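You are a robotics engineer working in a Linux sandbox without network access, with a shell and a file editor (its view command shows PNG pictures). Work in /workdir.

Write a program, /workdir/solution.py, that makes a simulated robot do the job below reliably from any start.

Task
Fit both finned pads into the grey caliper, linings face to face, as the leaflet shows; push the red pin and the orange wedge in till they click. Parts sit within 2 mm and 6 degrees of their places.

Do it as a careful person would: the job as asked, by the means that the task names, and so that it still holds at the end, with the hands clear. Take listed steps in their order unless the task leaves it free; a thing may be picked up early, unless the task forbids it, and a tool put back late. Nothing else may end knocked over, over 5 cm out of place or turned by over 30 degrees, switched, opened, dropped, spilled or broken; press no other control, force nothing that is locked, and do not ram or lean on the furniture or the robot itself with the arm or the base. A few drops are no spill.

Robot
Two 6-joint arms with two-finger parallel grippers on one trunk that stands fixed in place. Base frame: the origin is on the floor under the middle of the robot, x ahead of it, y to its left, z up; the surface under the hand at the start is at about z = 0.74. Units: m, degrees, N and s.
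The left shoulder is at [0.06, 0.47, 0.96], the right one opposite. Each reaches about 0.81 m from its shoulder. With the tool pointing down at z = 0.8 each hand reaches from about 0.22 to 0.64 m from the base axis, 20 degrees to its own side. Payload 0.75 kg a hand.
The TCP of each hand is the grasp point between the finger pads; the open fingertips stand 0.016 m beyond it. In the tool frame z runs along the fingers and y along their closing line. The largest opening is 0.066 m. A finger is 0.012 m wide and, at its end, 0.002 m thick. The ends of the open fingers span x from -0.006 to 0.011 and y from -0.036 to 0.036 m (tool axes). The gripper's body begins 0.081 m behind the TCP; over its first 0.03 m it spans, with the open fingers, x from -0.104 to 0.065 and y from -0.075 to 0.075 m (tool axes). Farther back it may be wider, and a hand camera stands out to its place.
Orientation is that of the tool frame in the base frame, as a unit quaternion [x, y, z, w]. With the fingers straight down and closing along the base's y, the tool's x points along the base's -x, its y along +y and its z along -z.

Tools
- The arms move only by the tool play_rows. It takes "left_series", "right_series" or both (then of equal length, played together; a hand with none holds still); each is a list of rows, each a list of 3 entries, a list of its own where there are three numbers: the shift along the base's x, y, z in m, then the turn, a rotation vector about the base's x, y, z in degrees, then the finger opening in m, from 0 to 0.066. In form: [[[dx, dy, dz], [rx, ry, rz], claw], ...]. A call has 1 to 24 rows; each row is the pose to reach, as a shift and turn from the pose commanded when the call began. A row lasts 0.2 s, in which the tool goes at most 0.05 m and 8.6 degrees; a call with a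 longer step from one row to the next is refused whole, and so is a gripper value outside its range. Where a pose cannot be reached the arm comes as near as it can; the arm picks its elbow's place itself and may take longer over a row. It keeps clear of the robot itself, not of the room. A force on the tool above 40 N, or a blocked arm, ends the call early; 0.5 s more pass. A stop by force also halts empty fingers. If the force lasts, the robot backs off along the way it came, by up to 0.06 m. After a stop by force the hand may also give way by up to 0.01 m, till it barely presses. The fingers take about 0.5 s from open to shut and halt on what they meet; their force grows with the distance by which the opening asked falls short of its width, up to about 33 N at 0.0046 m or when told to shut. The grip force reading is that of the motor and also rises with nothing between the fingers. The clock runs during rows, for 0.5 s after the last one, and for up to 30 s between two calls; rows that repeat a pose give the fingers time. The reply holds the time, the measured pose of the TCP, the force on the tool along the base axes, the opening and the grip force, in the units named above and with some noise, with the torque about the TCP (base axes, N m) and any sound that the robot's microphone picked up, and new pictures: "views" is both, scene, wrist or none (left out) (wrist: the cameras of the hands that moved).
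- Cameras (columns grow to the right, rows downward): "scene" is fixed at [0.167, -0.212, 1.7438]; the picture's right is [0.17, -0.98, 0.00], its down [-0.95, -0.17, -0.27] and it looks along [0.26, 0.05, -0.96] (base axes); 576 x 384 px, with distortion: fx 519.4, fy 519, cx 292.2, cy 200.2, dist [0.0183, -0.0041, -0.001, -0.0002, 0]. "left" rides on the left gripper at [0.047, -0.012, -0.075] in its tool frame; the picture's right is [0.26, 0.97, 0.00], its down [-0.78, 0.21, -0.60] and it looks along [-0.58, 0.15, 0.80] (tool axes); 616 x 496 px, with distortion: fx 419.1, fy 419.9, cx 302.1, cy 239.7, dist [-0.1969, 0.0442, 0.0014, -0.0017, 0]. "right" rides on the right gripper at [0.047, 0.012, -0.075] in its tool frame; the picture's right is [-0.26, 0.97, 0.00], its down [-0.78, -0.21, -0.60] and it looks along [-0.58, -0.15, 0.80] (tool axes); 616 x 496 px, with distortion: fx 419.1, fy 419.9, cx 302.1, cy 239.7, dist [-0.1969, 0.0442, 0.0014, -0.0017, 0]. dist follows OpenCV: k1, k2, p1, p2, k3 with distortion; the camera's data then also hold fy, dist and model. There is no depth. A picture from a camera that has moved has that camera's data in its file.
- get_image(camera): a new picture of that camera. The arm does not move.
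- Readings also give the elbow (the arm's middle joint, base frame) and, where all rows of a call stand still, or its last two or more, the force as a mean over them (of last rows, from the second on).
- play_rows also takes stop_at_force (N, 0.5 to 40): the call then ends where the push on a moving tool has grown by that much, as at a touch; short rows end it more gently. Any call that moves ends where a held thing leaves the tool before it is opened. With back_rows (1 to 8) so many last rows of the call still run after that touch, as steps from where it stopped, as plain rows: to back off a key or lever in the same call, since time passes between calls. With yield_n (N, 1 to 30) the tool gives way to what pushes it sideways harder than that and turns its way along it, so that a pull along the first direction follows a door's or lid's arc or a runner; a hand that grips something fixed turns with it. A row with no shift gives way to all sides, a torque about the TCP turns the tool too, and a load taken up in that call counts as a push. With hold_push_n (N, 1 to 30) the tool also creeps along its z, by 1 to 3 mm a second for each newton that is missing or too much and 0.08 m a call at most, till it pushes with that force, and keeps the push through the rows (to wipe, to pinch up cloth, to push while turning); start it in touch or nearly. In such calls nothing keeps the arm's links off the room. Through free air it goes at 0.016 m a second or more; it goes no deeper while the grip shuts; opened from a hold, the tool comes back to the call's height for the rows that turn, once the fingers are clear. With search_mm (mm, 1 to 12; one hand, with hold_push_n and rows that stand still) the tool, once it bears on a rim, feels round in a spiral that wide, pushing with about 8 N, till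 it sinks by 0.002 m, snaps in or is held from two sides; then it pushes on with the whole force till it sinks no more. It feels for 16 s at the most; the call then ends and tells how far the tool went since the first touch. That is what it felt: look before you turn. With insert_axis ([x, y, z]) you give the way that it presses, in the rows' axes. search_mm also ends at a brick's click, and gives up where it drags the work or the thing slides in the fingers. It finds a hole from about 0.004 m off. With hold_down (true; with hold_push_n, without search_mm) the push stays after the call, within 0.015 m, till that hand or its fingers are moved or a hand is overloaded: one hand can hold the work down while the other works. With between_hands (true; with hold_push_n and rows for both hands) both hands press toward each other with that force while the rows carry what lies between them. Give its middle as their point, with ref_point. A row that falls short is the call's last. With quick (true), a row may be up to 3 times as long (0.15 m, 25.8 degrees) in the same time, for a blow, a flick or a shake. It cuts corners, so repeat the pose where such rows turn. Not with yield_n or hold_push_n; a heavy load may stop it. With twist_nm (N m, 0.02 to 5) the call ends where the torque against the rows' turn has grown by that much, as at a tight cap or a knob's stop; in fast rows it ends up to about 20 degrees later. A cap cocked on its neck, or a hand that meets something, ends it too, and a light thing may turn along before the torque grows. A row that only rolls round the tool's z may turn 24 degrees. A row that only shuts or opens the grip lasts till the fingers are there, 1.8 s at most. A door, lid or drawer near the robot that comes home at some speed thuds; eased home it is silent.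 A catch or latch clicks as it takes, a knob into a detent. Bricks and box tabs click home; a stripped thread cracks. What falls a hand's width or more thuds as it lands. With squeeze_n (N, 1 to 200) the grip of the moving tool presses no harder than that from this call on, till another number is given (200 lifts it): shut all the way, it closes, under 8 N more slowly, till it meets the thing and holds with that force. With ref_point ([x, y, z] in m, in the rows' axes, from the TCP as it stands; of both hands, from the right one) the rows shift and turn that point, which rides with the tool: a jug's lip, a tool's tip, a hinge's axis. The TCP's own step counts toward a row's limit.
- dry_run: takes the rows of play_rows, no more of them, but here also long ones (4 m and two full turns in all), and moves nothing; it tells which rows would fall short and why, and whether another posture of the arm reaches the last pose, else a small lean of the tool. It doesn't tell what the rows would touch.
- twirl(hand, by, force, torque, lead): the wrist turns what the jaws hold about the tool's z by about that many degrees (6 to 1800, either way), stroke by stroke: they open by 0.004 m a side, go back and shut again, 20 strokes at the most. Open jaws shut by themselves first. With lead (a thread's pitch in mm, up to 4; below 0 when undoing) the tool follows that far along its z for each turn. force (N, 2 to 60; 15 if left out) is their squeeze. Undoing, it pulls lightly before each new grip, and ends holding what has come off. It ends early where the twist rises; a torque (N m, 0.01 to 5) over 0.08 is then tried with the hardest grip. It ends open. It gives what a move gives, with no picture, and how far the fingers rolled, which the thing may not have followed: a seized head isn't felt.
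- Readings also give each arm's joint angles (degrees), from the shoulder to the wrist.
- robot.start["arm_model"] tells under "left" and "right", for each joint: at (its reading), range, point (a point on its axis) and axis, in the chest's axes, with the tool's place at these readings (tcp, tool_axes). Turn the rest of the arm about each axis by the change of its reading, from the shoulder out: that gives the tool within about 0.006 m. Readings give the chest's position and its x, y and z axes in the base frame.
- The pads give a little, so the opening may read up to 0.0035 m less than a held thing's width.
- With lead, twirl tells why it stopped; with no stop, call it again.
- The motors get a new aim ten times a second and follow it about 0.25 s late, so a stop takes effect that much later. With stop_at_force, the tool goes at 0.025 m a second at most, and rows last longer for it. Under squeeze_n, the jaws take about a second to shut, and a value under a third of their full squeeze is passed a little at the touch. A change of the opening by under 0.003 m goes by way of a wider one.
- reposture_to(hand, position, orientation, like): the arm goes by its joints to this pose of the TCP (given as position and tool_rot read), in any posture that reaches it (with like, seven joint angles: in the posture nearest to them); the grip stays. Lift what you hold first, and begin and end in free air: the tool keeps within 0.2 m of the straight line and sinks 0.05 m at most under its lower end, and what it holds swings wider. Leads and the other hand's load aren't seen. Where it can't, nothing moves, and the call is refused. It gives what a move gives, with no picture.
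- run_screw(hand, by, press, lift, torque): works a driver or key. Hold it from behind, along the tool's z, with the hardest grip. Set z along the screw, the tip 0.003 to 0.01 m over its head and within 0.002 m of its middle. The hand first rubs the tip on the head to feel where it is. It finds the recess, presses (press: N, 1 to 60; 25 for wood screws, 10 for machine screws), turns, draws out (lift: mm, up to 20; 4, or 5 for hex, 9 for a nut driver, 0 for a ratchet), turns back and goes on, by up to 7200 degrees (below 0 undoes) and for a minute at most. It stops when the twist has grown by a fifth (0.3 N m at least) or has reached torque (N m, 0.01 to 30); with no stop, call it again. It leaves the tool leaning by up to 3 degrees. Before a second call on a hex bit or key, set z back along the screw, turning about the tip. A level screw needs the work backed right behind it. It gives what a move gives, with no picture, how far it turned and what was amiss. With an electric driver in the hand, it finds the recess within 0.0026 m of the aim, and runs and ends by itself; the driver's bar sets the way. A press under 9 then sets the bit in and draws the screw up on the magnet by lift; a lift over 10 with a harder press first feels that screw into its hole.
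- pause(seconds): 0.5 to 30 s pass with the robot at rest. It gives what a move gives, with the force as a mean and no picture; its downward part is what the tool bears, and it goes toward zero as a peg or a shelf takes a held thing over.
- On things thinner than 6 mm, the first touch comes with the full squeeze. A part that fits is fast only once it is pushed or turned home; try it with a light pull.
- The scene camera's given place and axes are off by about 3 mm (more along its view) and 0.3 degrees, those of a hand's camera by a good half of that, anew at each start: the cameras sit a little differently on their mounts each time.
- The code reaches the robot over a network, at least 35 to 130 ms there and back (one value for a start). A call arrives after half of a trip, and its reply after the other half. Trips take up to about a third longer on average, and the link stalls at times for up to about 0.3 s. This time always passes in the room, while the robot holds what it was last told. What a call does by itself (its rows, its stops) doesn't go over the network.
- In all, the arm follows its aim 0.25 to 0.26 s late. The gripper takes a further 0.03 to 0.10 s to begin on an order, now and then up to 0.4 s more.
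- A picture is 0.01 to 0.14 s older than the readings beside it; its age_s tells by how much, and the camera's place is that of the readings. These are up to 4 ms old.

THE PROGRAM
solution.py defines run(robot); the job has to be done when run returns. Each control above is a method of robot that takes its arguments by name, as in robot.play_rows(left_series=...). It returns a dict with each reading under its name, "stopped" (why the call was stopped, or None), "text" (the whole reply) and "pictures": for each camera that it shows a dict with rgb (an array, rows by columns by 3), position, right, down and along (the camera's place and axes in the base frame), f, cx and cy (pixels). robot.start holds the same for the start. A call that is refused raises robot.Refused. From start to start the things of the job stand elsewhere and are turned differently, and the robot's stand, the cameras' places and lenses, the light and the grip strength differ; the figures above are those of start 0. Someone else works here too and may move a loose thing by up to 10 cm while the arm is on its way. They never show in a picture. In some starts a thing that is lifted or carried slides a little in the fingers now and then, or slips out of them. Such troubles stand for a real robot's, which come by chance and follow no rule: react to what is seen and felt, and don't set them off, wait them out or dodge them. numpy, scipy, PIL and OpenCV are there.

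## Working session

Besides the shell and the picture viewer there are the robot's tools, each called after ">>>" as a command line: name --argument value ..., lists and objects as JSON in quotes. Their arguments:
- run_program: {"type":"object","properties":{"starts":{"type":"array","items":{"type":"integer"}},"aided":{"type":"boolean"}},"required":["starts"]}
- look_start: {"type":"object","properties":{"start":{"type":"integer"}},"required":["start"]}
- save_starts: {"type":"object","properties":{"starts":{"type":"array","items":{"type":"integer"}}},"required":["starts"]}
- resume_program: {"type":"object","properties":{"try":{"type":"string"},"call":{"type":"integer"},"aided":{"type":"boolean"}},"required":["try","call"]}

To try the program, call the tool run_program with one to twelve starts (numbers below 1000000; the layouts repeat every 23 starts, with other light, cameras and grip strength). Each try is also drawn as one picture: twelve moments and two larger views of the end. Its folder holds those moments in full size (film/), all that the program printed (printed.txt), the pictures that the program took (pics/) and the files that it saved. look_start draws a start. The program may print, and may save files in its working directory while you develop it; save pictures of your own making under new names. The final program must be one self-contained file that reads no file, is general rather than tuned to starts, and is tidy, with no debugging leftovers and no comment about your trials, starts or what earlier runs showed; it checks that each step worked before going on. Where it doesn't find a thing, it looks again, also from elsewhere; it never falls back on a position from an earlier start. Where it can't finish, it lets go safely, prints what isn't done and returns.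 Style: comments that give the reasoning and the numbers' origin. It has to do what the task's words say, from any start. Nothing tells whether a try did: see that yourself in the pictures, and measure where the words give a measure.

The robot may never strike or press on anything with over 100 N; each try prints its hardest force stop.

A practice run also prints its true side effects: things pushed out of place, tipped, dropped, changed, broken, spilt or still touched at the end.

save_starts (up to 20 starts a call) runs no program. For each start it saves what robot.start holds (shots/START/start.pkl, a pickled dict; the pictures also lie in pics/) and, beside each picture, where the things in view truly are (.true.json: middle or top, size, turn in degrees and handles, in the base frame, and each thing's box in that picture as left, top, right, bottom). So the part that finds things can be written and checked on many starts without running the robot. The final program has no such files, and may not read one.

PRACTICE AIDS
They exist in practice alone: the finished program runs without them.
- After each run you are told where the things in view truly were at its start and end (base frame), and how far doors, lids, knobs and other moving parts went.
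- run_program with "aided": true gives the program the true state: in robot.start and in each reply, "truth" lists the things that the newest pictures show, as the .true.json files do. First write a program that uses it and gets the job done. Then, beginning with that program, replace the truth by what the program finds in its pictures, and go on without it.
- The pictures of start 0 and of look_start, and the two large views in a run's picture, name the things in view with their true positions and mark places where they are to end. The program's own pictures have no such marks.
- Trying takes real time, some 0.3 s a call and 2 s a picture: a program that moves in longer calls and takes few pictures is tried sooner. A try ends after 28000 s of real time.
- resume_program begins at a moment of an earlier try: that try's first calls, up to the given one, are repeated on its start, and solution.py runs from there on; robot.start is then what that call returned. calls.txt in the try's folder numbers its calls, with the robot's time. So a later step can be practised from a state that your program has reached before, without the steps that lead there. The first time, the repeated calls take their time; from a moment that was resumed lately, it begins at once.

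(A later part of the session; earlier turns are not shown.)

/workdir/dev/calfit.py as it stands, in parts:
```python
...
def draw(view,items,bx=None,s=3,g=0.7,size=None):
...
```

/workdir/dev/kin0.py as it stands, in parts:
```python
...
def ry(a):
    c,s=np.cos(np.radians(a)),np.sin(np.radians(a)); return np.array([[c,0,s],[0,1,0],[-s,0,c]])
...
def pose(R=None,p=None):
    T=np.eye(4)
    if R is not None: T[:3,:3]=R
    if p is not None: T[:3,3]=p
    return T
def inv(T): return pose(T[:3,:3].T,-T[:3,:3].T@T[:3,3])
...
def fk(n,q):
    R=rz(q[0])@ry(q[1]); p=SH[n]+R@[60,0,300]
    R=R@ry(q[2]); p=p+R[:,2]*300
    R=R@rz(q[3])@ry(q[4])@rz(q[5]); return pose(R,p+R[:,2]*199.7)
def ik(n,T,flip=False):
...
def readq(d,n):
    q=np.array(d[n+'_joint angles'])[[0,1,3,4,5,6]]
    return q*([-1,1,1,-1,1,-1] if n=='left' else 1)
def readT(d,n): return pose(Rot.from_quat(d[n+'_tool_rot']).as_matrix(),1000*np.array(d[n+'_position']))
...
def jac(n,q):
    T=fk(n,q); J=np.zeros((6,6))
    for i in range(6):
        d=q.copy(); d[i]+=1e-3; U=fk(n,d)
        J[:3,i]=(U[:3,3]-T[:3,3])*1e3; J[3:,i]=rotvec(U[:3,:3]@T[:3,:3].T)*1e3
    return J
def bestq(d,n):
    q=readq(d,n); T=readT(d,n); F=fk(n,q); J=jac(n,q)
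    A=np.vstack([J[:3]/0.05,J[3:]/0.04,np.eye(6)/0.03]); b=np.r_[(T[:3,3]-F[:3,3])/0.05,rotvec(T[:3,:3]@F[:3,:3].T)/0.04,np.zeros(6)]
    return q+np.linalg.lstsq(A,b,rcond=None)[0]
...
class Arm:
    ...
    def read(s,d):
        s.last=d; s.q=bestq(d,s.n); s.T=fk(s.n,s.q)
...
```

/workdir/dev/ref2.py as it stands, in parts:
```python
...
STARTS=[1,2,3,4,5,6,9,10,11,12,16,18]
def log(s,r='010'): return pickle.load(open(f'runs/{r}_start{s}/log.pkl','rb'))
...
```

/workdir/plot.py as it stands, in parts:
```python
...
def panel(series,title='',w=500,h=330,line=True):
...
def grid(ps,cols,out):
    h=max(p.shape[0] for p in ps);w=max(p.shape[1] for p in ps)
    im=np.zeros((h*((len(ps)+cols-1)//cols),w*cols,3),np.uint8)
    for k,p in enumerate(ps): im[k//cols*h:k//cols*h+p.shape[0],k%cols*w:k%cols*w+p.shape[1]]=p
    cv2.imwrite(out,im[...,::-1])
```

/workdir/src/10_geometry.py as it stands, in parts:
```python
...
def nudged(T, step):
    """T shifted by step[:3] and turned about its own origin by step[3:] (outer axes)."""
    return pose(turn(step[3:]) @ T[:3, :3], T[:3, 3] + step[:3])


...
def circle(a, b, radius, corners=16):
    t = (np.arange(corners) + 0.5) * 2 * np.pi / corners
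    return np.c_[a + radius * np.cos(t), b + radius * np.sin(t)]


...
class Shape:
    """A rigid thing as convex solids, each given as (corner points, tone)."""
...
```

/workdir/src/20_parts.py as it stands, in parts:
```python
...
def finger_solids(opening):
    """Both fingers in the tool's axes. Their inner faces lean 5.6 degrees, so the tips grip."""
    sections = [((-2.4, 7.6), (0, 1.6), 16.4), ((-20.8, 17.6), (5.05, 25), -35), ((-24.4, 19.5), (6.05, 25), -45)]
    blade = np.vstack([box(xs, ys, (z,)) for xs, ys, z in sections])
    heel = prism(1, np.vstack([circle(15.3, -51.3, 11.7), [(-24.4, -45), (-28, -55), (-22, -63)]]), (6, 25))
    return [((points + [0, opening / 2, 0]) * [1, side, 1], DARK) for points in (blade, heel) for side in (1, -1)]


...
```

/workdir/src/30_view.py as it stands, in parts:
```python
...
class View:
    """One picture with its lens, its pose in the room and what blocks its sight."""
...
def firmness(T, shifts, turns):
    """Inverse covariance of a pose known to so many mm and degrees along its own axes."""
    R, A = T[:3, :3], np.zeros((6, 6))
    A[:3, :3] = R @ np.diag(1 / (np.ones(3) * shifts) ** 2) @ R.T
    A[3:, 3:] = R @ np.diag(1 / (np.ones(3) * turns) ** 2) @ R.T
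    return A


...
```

```bash
cd /workdir
python3 - <<'E'
s=open('src/20_parts.py').read()
s=s.replace("[((-2.4, 7.6), (0, 1.6), 16.4), ((-20.8, 17.6), (5.05, 25), -35), ((-24.4, 19.5), (6.05, 25), -45)]","[((-1.75, 8.25), (-0.05, 1.6), 16.4), ((-20.2, 18.2), (5.05, 25), -35), ((-23.75, 20.15), (6.05, 25), -45)]").replace("circle(15.3, -51.3, 11.7), [(-24.4, -45)","circle(16, -51.3, 11.7), [(-23.75, -45)")
open('src/20_parts.py','w').write(s)
E
cat > dev/fr1.py <<'E'
from ref2 import *
import kin0
from plot import panel
rows=[]
def tq(n,q):
    Jw=kin0.jac(n,q); F=kin0.fk(n,q); return -(Jw[2]+np.radians(np.cross(Jw[3:].T,-130*F[:3,2]))[:,2])*57.3/500
for s,r in [(s,'010') for s in STARTS]+[(0,'009'),(0,'007')]:
    last={}
    for e in log(s,r):
        if 'n' not in e: continue
        n=e['n']; q=kin0.bestq(e['d'],n)
        if n in last and np.abs(e['cq']-last[n][0]).max()>1: rows.append((s,n=='left',e['cq']-q,q-last[n][1],tq(n,q),q))
        last[n]=e['cq'],q
S,Lf,E,Dq,T,Q=map(np.array,zip(*rows)); ims=[]
for j in range(6):
    ok=np.abs(Dq[:,j])>1
    ims.append(panel([(T[ok&m,j] if j in(1,2,3,4) else Q[ok&m,j],E[ok&m,j]) for m in ((Dq[:,j]>0)&(S>0),(Dq[:,j]<0)&(S>0),(Dq[:,j]>0)&(S==0),(Dq[:,j]<0)&(S==0))],'j%d'%j,560,400,False))
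grid(ims,3,'v/a.png')
ims=[]
body=lambda:[(box((-22,22),(-76,76),(-98,-70)),0),(box((42,65),(2,22),(-95,-72)),0),(box((-36,34),(-76,76),(-101,-98)),0),(box((-32,26),(-30,30),(-170,-98)),0),(box((-104,-70),(-30,30),(-150,-97)),0)]
for e in [e for e in log(0,'009') if e['tag']=='other']:
    v=View(e['d']['pictures']['left']); T=kin0.readT(e['d'],'right'); sh=Shape(finger_solids(40),1)
    f=Fit([v],sh,nudged(T,np.r_[-4,7,5,.5,1.5,0]),firmness(T,3,1),10)
    ims.append(draw(v,[(sh,f.at),(Shape(body(),2),f.at)],np.array([120,90,560,496]),1.4,g=.45))
grid(ims,3,'v/b.png')
E
python3 dev/fr1.py
```

```text
(no output)
```

View /workdir/v/a.png

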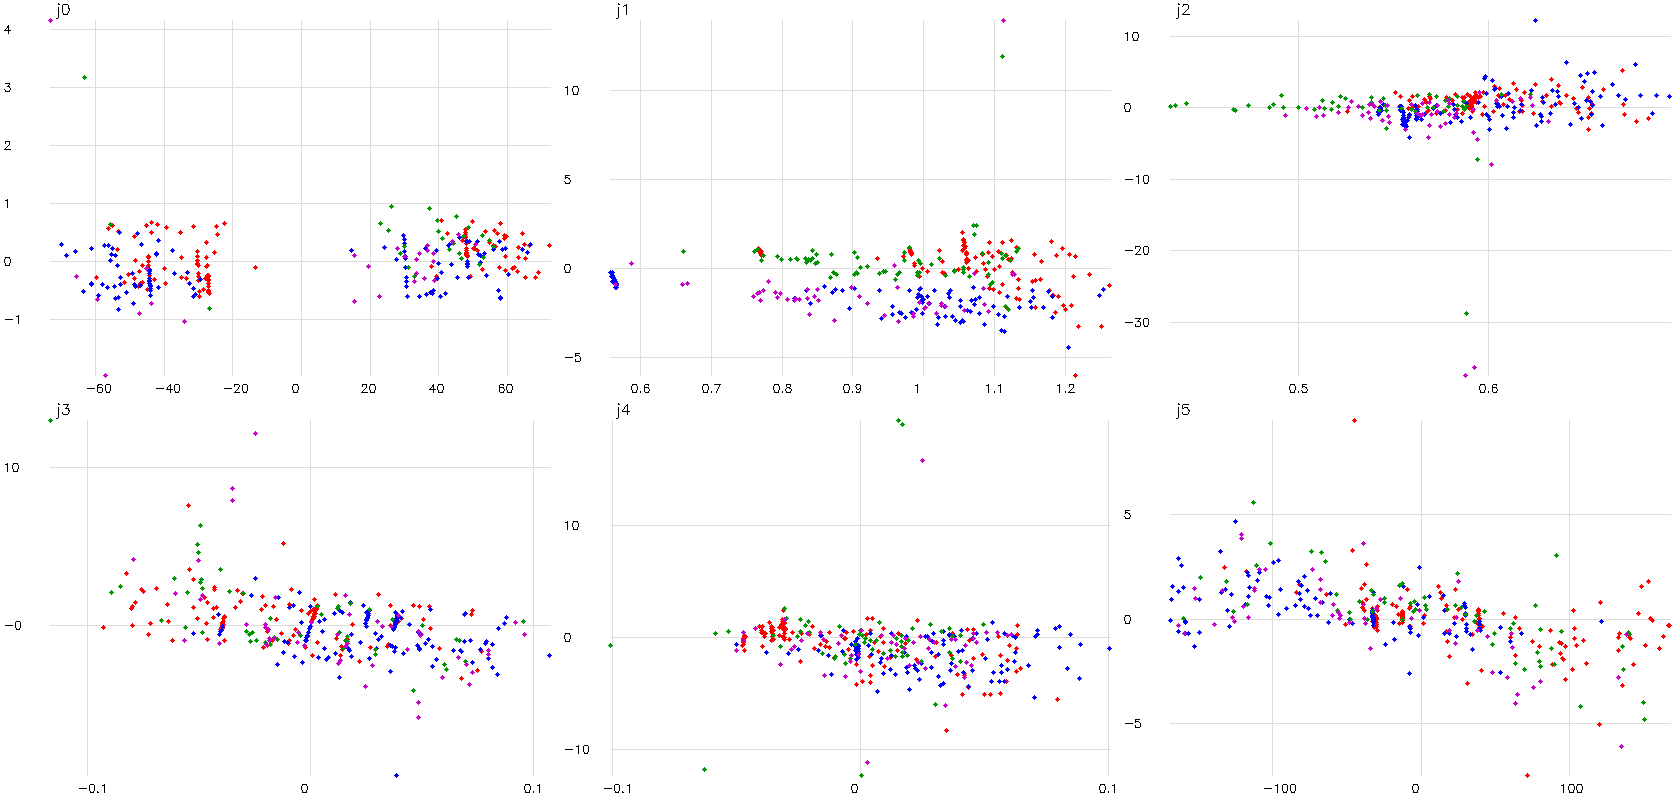

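View /workdir/v/b.png

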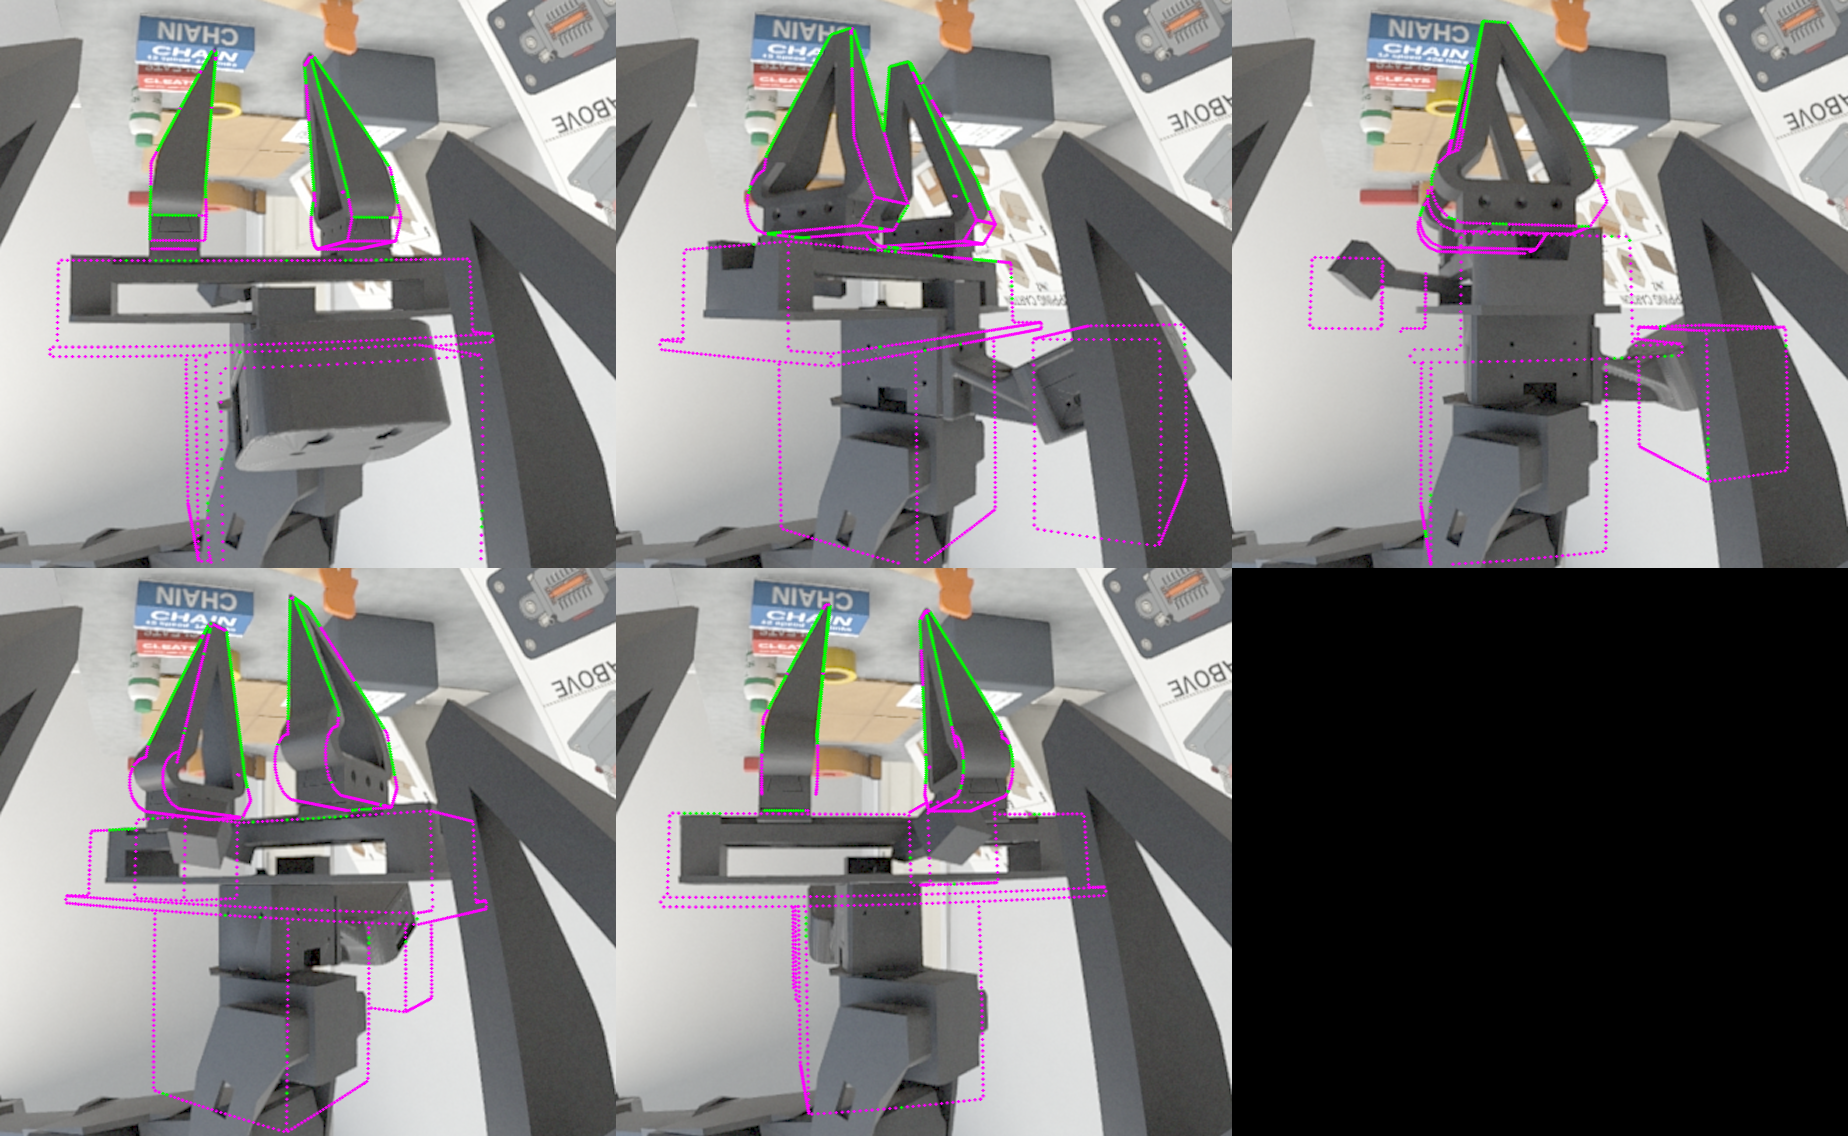

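```bash
cd /workdir && rm v/*; cat > dev/fr2.py <<'E'
from ref2 import *
import kin0
from plot import panel
def tq(n,q):
    Jw=kin0.jac(n,q); F=kin0.fk(n,q); return -(Jw[2]+np.radians(np.cross(Jw[3:].T,-100*F[:3,2]))[:,2])*57.3/np.array([1,500,300,100,100,1])
rows=[]
for s,r in [(s,'010') for s in STARTS]+[(0,'009'),(0,'007')]:
    L=log(s,r)
    for n in ('left','right'):
        st=L[0]['d'] if L[0]['tag']=='start' else pickle.load(open('shots/0/start.pkl','rb'))
        q0=kin0.bestq(st,n); T0=kin0.fk(n,q0); Rc=T0[:3,:3].T@ry(180); lq=q0; lc=q0; mv=None
        for e in L:
            if e.get('n')!=n: continue
            q=kin0.bestq(e['d'],n)
            if np.abs(e['cq']-lc).max()>0: mv=q-lq; lq=q; lc=e['cq']; continue
            if mv is None or q[2]<28 or e['d']['stopped']: continue
            C=kin0.fk(n,e['cq'])@pose(Rc); J=np.linalg.inv(kin0.jac(n,q)); c=kin0.ik(n,C)
            if c is None or np.abs(c-q).max()>8: continue
            rows.append(((s,r,n),c-q,J[:,:3],mv,tq(n,q),q,q-lq)); mv=None
keys=sorted({r[0] for r in rows}); A=[];b=[];idx=[]
for i,(k,e,J,mv,t,q,_) in enumerate(rows):
    for j in range(6):
        if abs(mv[j])<1: continue
        a=np.zeros(3*len(keys)+24); a[3*keys.index(k):][:3]=-J[j]; sg=np.sign(mv[j]); a[3*len(keys)+4*j:][:4]=[t[j],sg,sg*abs(t[j])*(j in(1,2)),j in (1,2)]; w=[10,3,4,5,5,5][j]
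        A.append(a*w); b.append(e[j]*w); idx.append((i,j))
A,b=np.array(A),np.array(b); x=least_squares(lambda x:np.r_[A@x-b,x*.05],np.zeros(A.shape[1]),loss='soft_l1').x
print(x[-24:].reshape(6,4)); print(x[:-24].reshape(-1,3).T)
ims=[]
for j in range(6):
    P=np.array([(r[4][j] if 0<j<5 else r[5][j],(r[1]+r[2]@x[3*keys.index(r[0]):][:3])[j],r[3][j],r[0][0]) for r in rows]); P=P[np.abs(P[:,2])>1]
    ims.append(panel([(P[m,0],P[m,1]) for m in (P[:,2]>0,P[:,2]<0)],'j%d'%j,500,300,False))
grid(ims,3,'v/a.png')
E
python3 dev/fr2.py; grep -n reposture dev/e*.py | head -3; tail -5 runs/008_start0/printed.txt | cut -c1-300
```

```text
[[ 0.    0.13  0.   -0.  ]
 [-2.87  0.45  0.73  1.29]
 [ 3.58  1.45 -1.06 -3.57]
 [-0.57  0.07 -0.   -0.  ]
 [-1.35  0.26 -0.    0.  ]
 [-0.    0.09  0.    0.  ]]
[[-10.22   1.12   0.15  -0.51  -0.31  -1.76  -1.17  -1.34  -1.75  -0.61  -0.8   -0.76  -1.21  -1.13  -1.    -1.82  -0.29  -2.92  -1.87  -1.25  -0.96  -0.66  -0.1
   -0.23  -0.8   -0.67  -0.23  -0.91]
 [  2.3   -2.08   3.7    0.48   0.13  -1.21   2.09  -0.43   1.73  -1.9    0.83  -1.86   0.49  -0.26   0.99  -1.12   0.05  -2.39  -0.26  -1.41   1.78  -1.02  -0.12
   -1.63   2.46  -1.06   2.32  -1.62]
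 [  4.69   3.22   9.67   3.4    8.29   9.86   8.43   8.3   13.27   3.99   7.54  11.2    9.43   7.78   8.23   9.47   7.3   10.34  11.74   3.61   5.68   9.97   8.18
    8.44  10.16   4.27  13.46   5.27]]
dev/e4.py:23:                T=fk('right',q); d=robot.reposture_to(hand='right',position=(T[:3,3]/1000).tolist(),orientation=Rot.from_matrix(T[:3,:3]).as_quat().tolist())
H 116.7 chest axes: [[1.0, 0.0, 0.0], [0.0, 1.0, 0.0], [0.0, 0.0, 1.0]]
I 142.7 chest axes: [[1.0, 0.0, 0.0], [0.0, 1.0, 0.0], [0.0, 0.0, 1.0]]
J 169.0 chest axes: [[1.0, 0.0, 0.0], [0.0, 1.0, 0.0], [0.0, 0.0, 1.0]]
K 185.7 chest axes: [[1.0, 0.0, 0.0], [0.0, 1.0, 0.0], [0.0, 0.0, 1.0]]
G 199.0 chest axes: [[1.0, 0.0, 0.0], [0.0, 1.0, 0.0], [0.0, 0.0, 1.0]]
```

View /workdir/v/a.png

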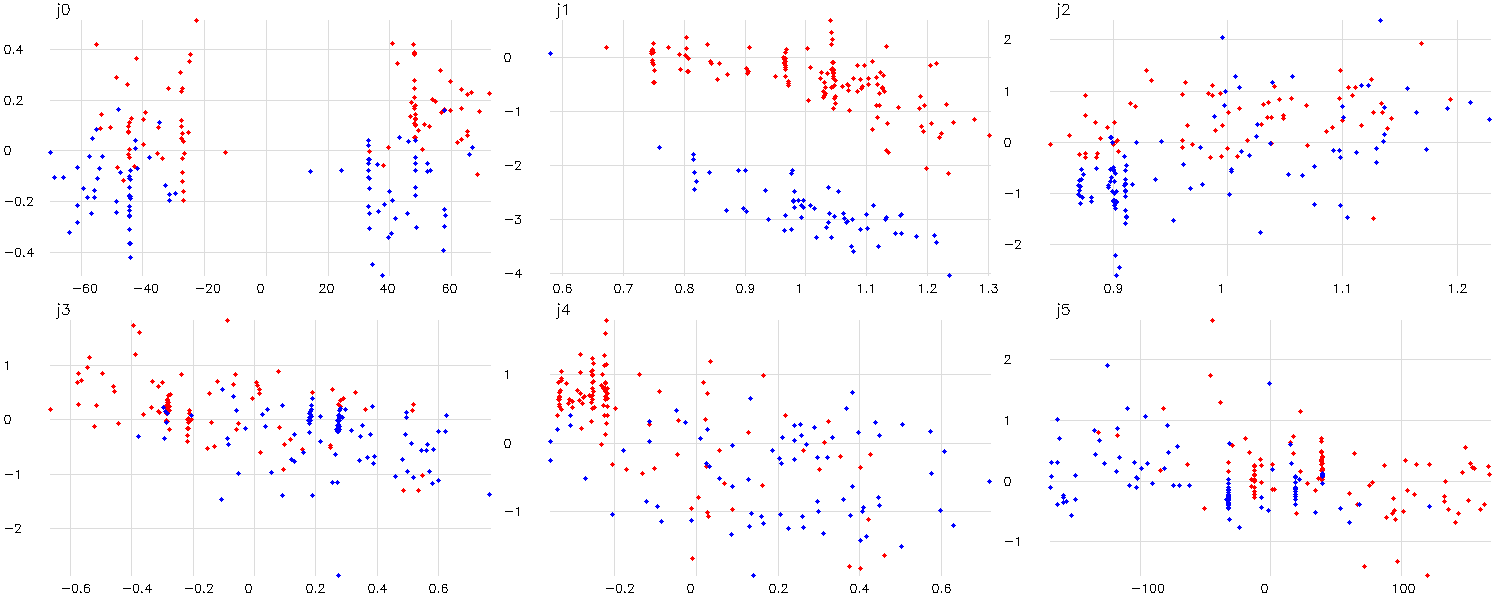

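```bash
cd /workdir && rm v/*; python3 - <<'E'
s=open('dev/fr2.py').read()
s=s.replace("c-q,J[:,:3],","c-q,np.c_[J[:,:3],J[:,3:]@C[:3,:3]],").replace("3*len(keys)","6*len(keys)").replace("3*keys.index(k):][:3]","6*keys.index(k):][:6]").replace("3*keys.index(r[0]):][:3]","6*keys.index(r[0]):][:6]").replace("reshape(-1,3).T","reshape(-1,6).T.round(1)")
s+='''
for s in STARTS[:5]:
    L=log(s); G=np.array([gap(kin0.readT(e['d'],e['n']),kin0.fk(e['n'],kin0.readq(e['d'],e['n']))) for e in L[1:]]); print(s,G.mean(0),G.std(0),L[0]['d']['chest position'],L[0]['d']['left_tool_rot'],L[0]['d']['right_tool_rot'])
'''
open('dev/fr2.py','w').write(s)
E
python3 dev/fr2.py
```

```text
[[ 0.    0.13  0.    0.  ]
 [-1.77  0.19  0.96  0.3 ]
 [ 0.2   0.52 -0.07 -0.51]
 [-0.57  0.11 -0.    0.  ]
 [-0.36  0.18  0.    0.  ]
 [ 0.    0.17  0.    0.  ]]
[[-1.3  0.6 -0.6  0.3 -0.2 -0.3 -0.2  0.1 -0.5 -0.5 -0.5 -0.1 -0.5 -0.5 -0.4 -0.6  0.2 -0.6  0.1 -1.7 -0.3 -0.2  0.2  0.5 -0.7 -0.3 -0.3 -0.4]
 [ 1.8 -0.5  1.8  0.7  0.2 -0.8  1.4  0.1  0.8 -0.7  0.3 -0.3  0.8  0.  -0.3 -0.3 -0.1 -1.5 -0.7 -0.2  1.   0.4 -0.5 -0.   1.1  0.3  0.2  0.2]
 [ 1.2  2.7 11.4  5.2  8.4 10.6  8.6  7.8 12.2  6.5  8.8  9.9 10.3  7.8  7.8  9.2  6.9 10.3 10.7  4.6  6.1 10.5  8.3  9.7 11.3  3.4 13.7  5.2]
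 [-0.7  0.   0.6 -0.1  0.4 -0.4  0.4 -0.3  0.5 -0.5  0.5 -0.6  0.4 -0.3  0.5 -0.4  0.3 -0.4  0.4 -0.4  0.3 -0.4  0.3 -0.7  0.6 -0.3  0.6 -0.5]
 [-3.7 -0.3 -0.2 -0.5 -0.3 -0.3 -0.4 -0.3 -0.3 -0.6 -0.4 -0.4 -0.4 -0.4 -0.3 -0.3 -0.2 -0.5 -0.3 -0.3 -0.3 -0.3 -0.3 -0.3 -0.2 -0.2 -0.2 -0.5]
 [-0.1 -0.5  0.1  0.1 -0.1 -0.1  0.  -0.1  0.1 -0.2  0.1 -0.2  0.1 -0.1  0.1  0.   0.   0.1  0.  -0.3 -0.  -0.3  0.2 -0.1  0.1 -0.2  0.1 -0. ]]
1 [-0.19 -0.02  0.21  0.   -0.01 -0.  ] [0.29 0.37 0.37 0.07 0.09 0.06] [0.0001, -0.0001, 0.9598] [0.0, 1.0, 0.004, -0.004] [-0.001, 1.0, -0.005, -0.004]
2 [-0.33 -0.05  0.12 -0.    0.02 -0.01] [0.3  0.37 0.33 0.07 0.07 0.08] [0.0001, 0.0, 0.96] [0.0, 1.0, 0.004, -0.004] [-0.001, 1.0, -0.004, -0.004]
3 [-0.22 -0.03  0.24  0.01 -0.01 -0.01] [0.26 0.34 0.32 0.06 0.06 0.07] [-0.0001, 0.0001, 0.96] [0.001, 1.0, 0.006, -0.004] [-0.001, 1.0, -0.003, -0.002]
4 [-0.3  -0.03  0.17 -0.01  0.02 -0.01] [0.25 0.32 0.31 0.06 0.07 0.07] [-0.0001, -0.0002, 0.96] [0.001, 1.0, 0.005, -0.003] [-0.001, 1.0, -0.004, -0.004]
5 [-0.23 -0.02  0.2   0.02 -0.01  0.  ] [0.27 0.39 0.32 0.06 0.06 0.07] [-0.0001, 0.0001, 0.9601] [0.001, 1.0, 0.007, -0.003] [-0.001, 1.0, -0.004, -0.004]
```

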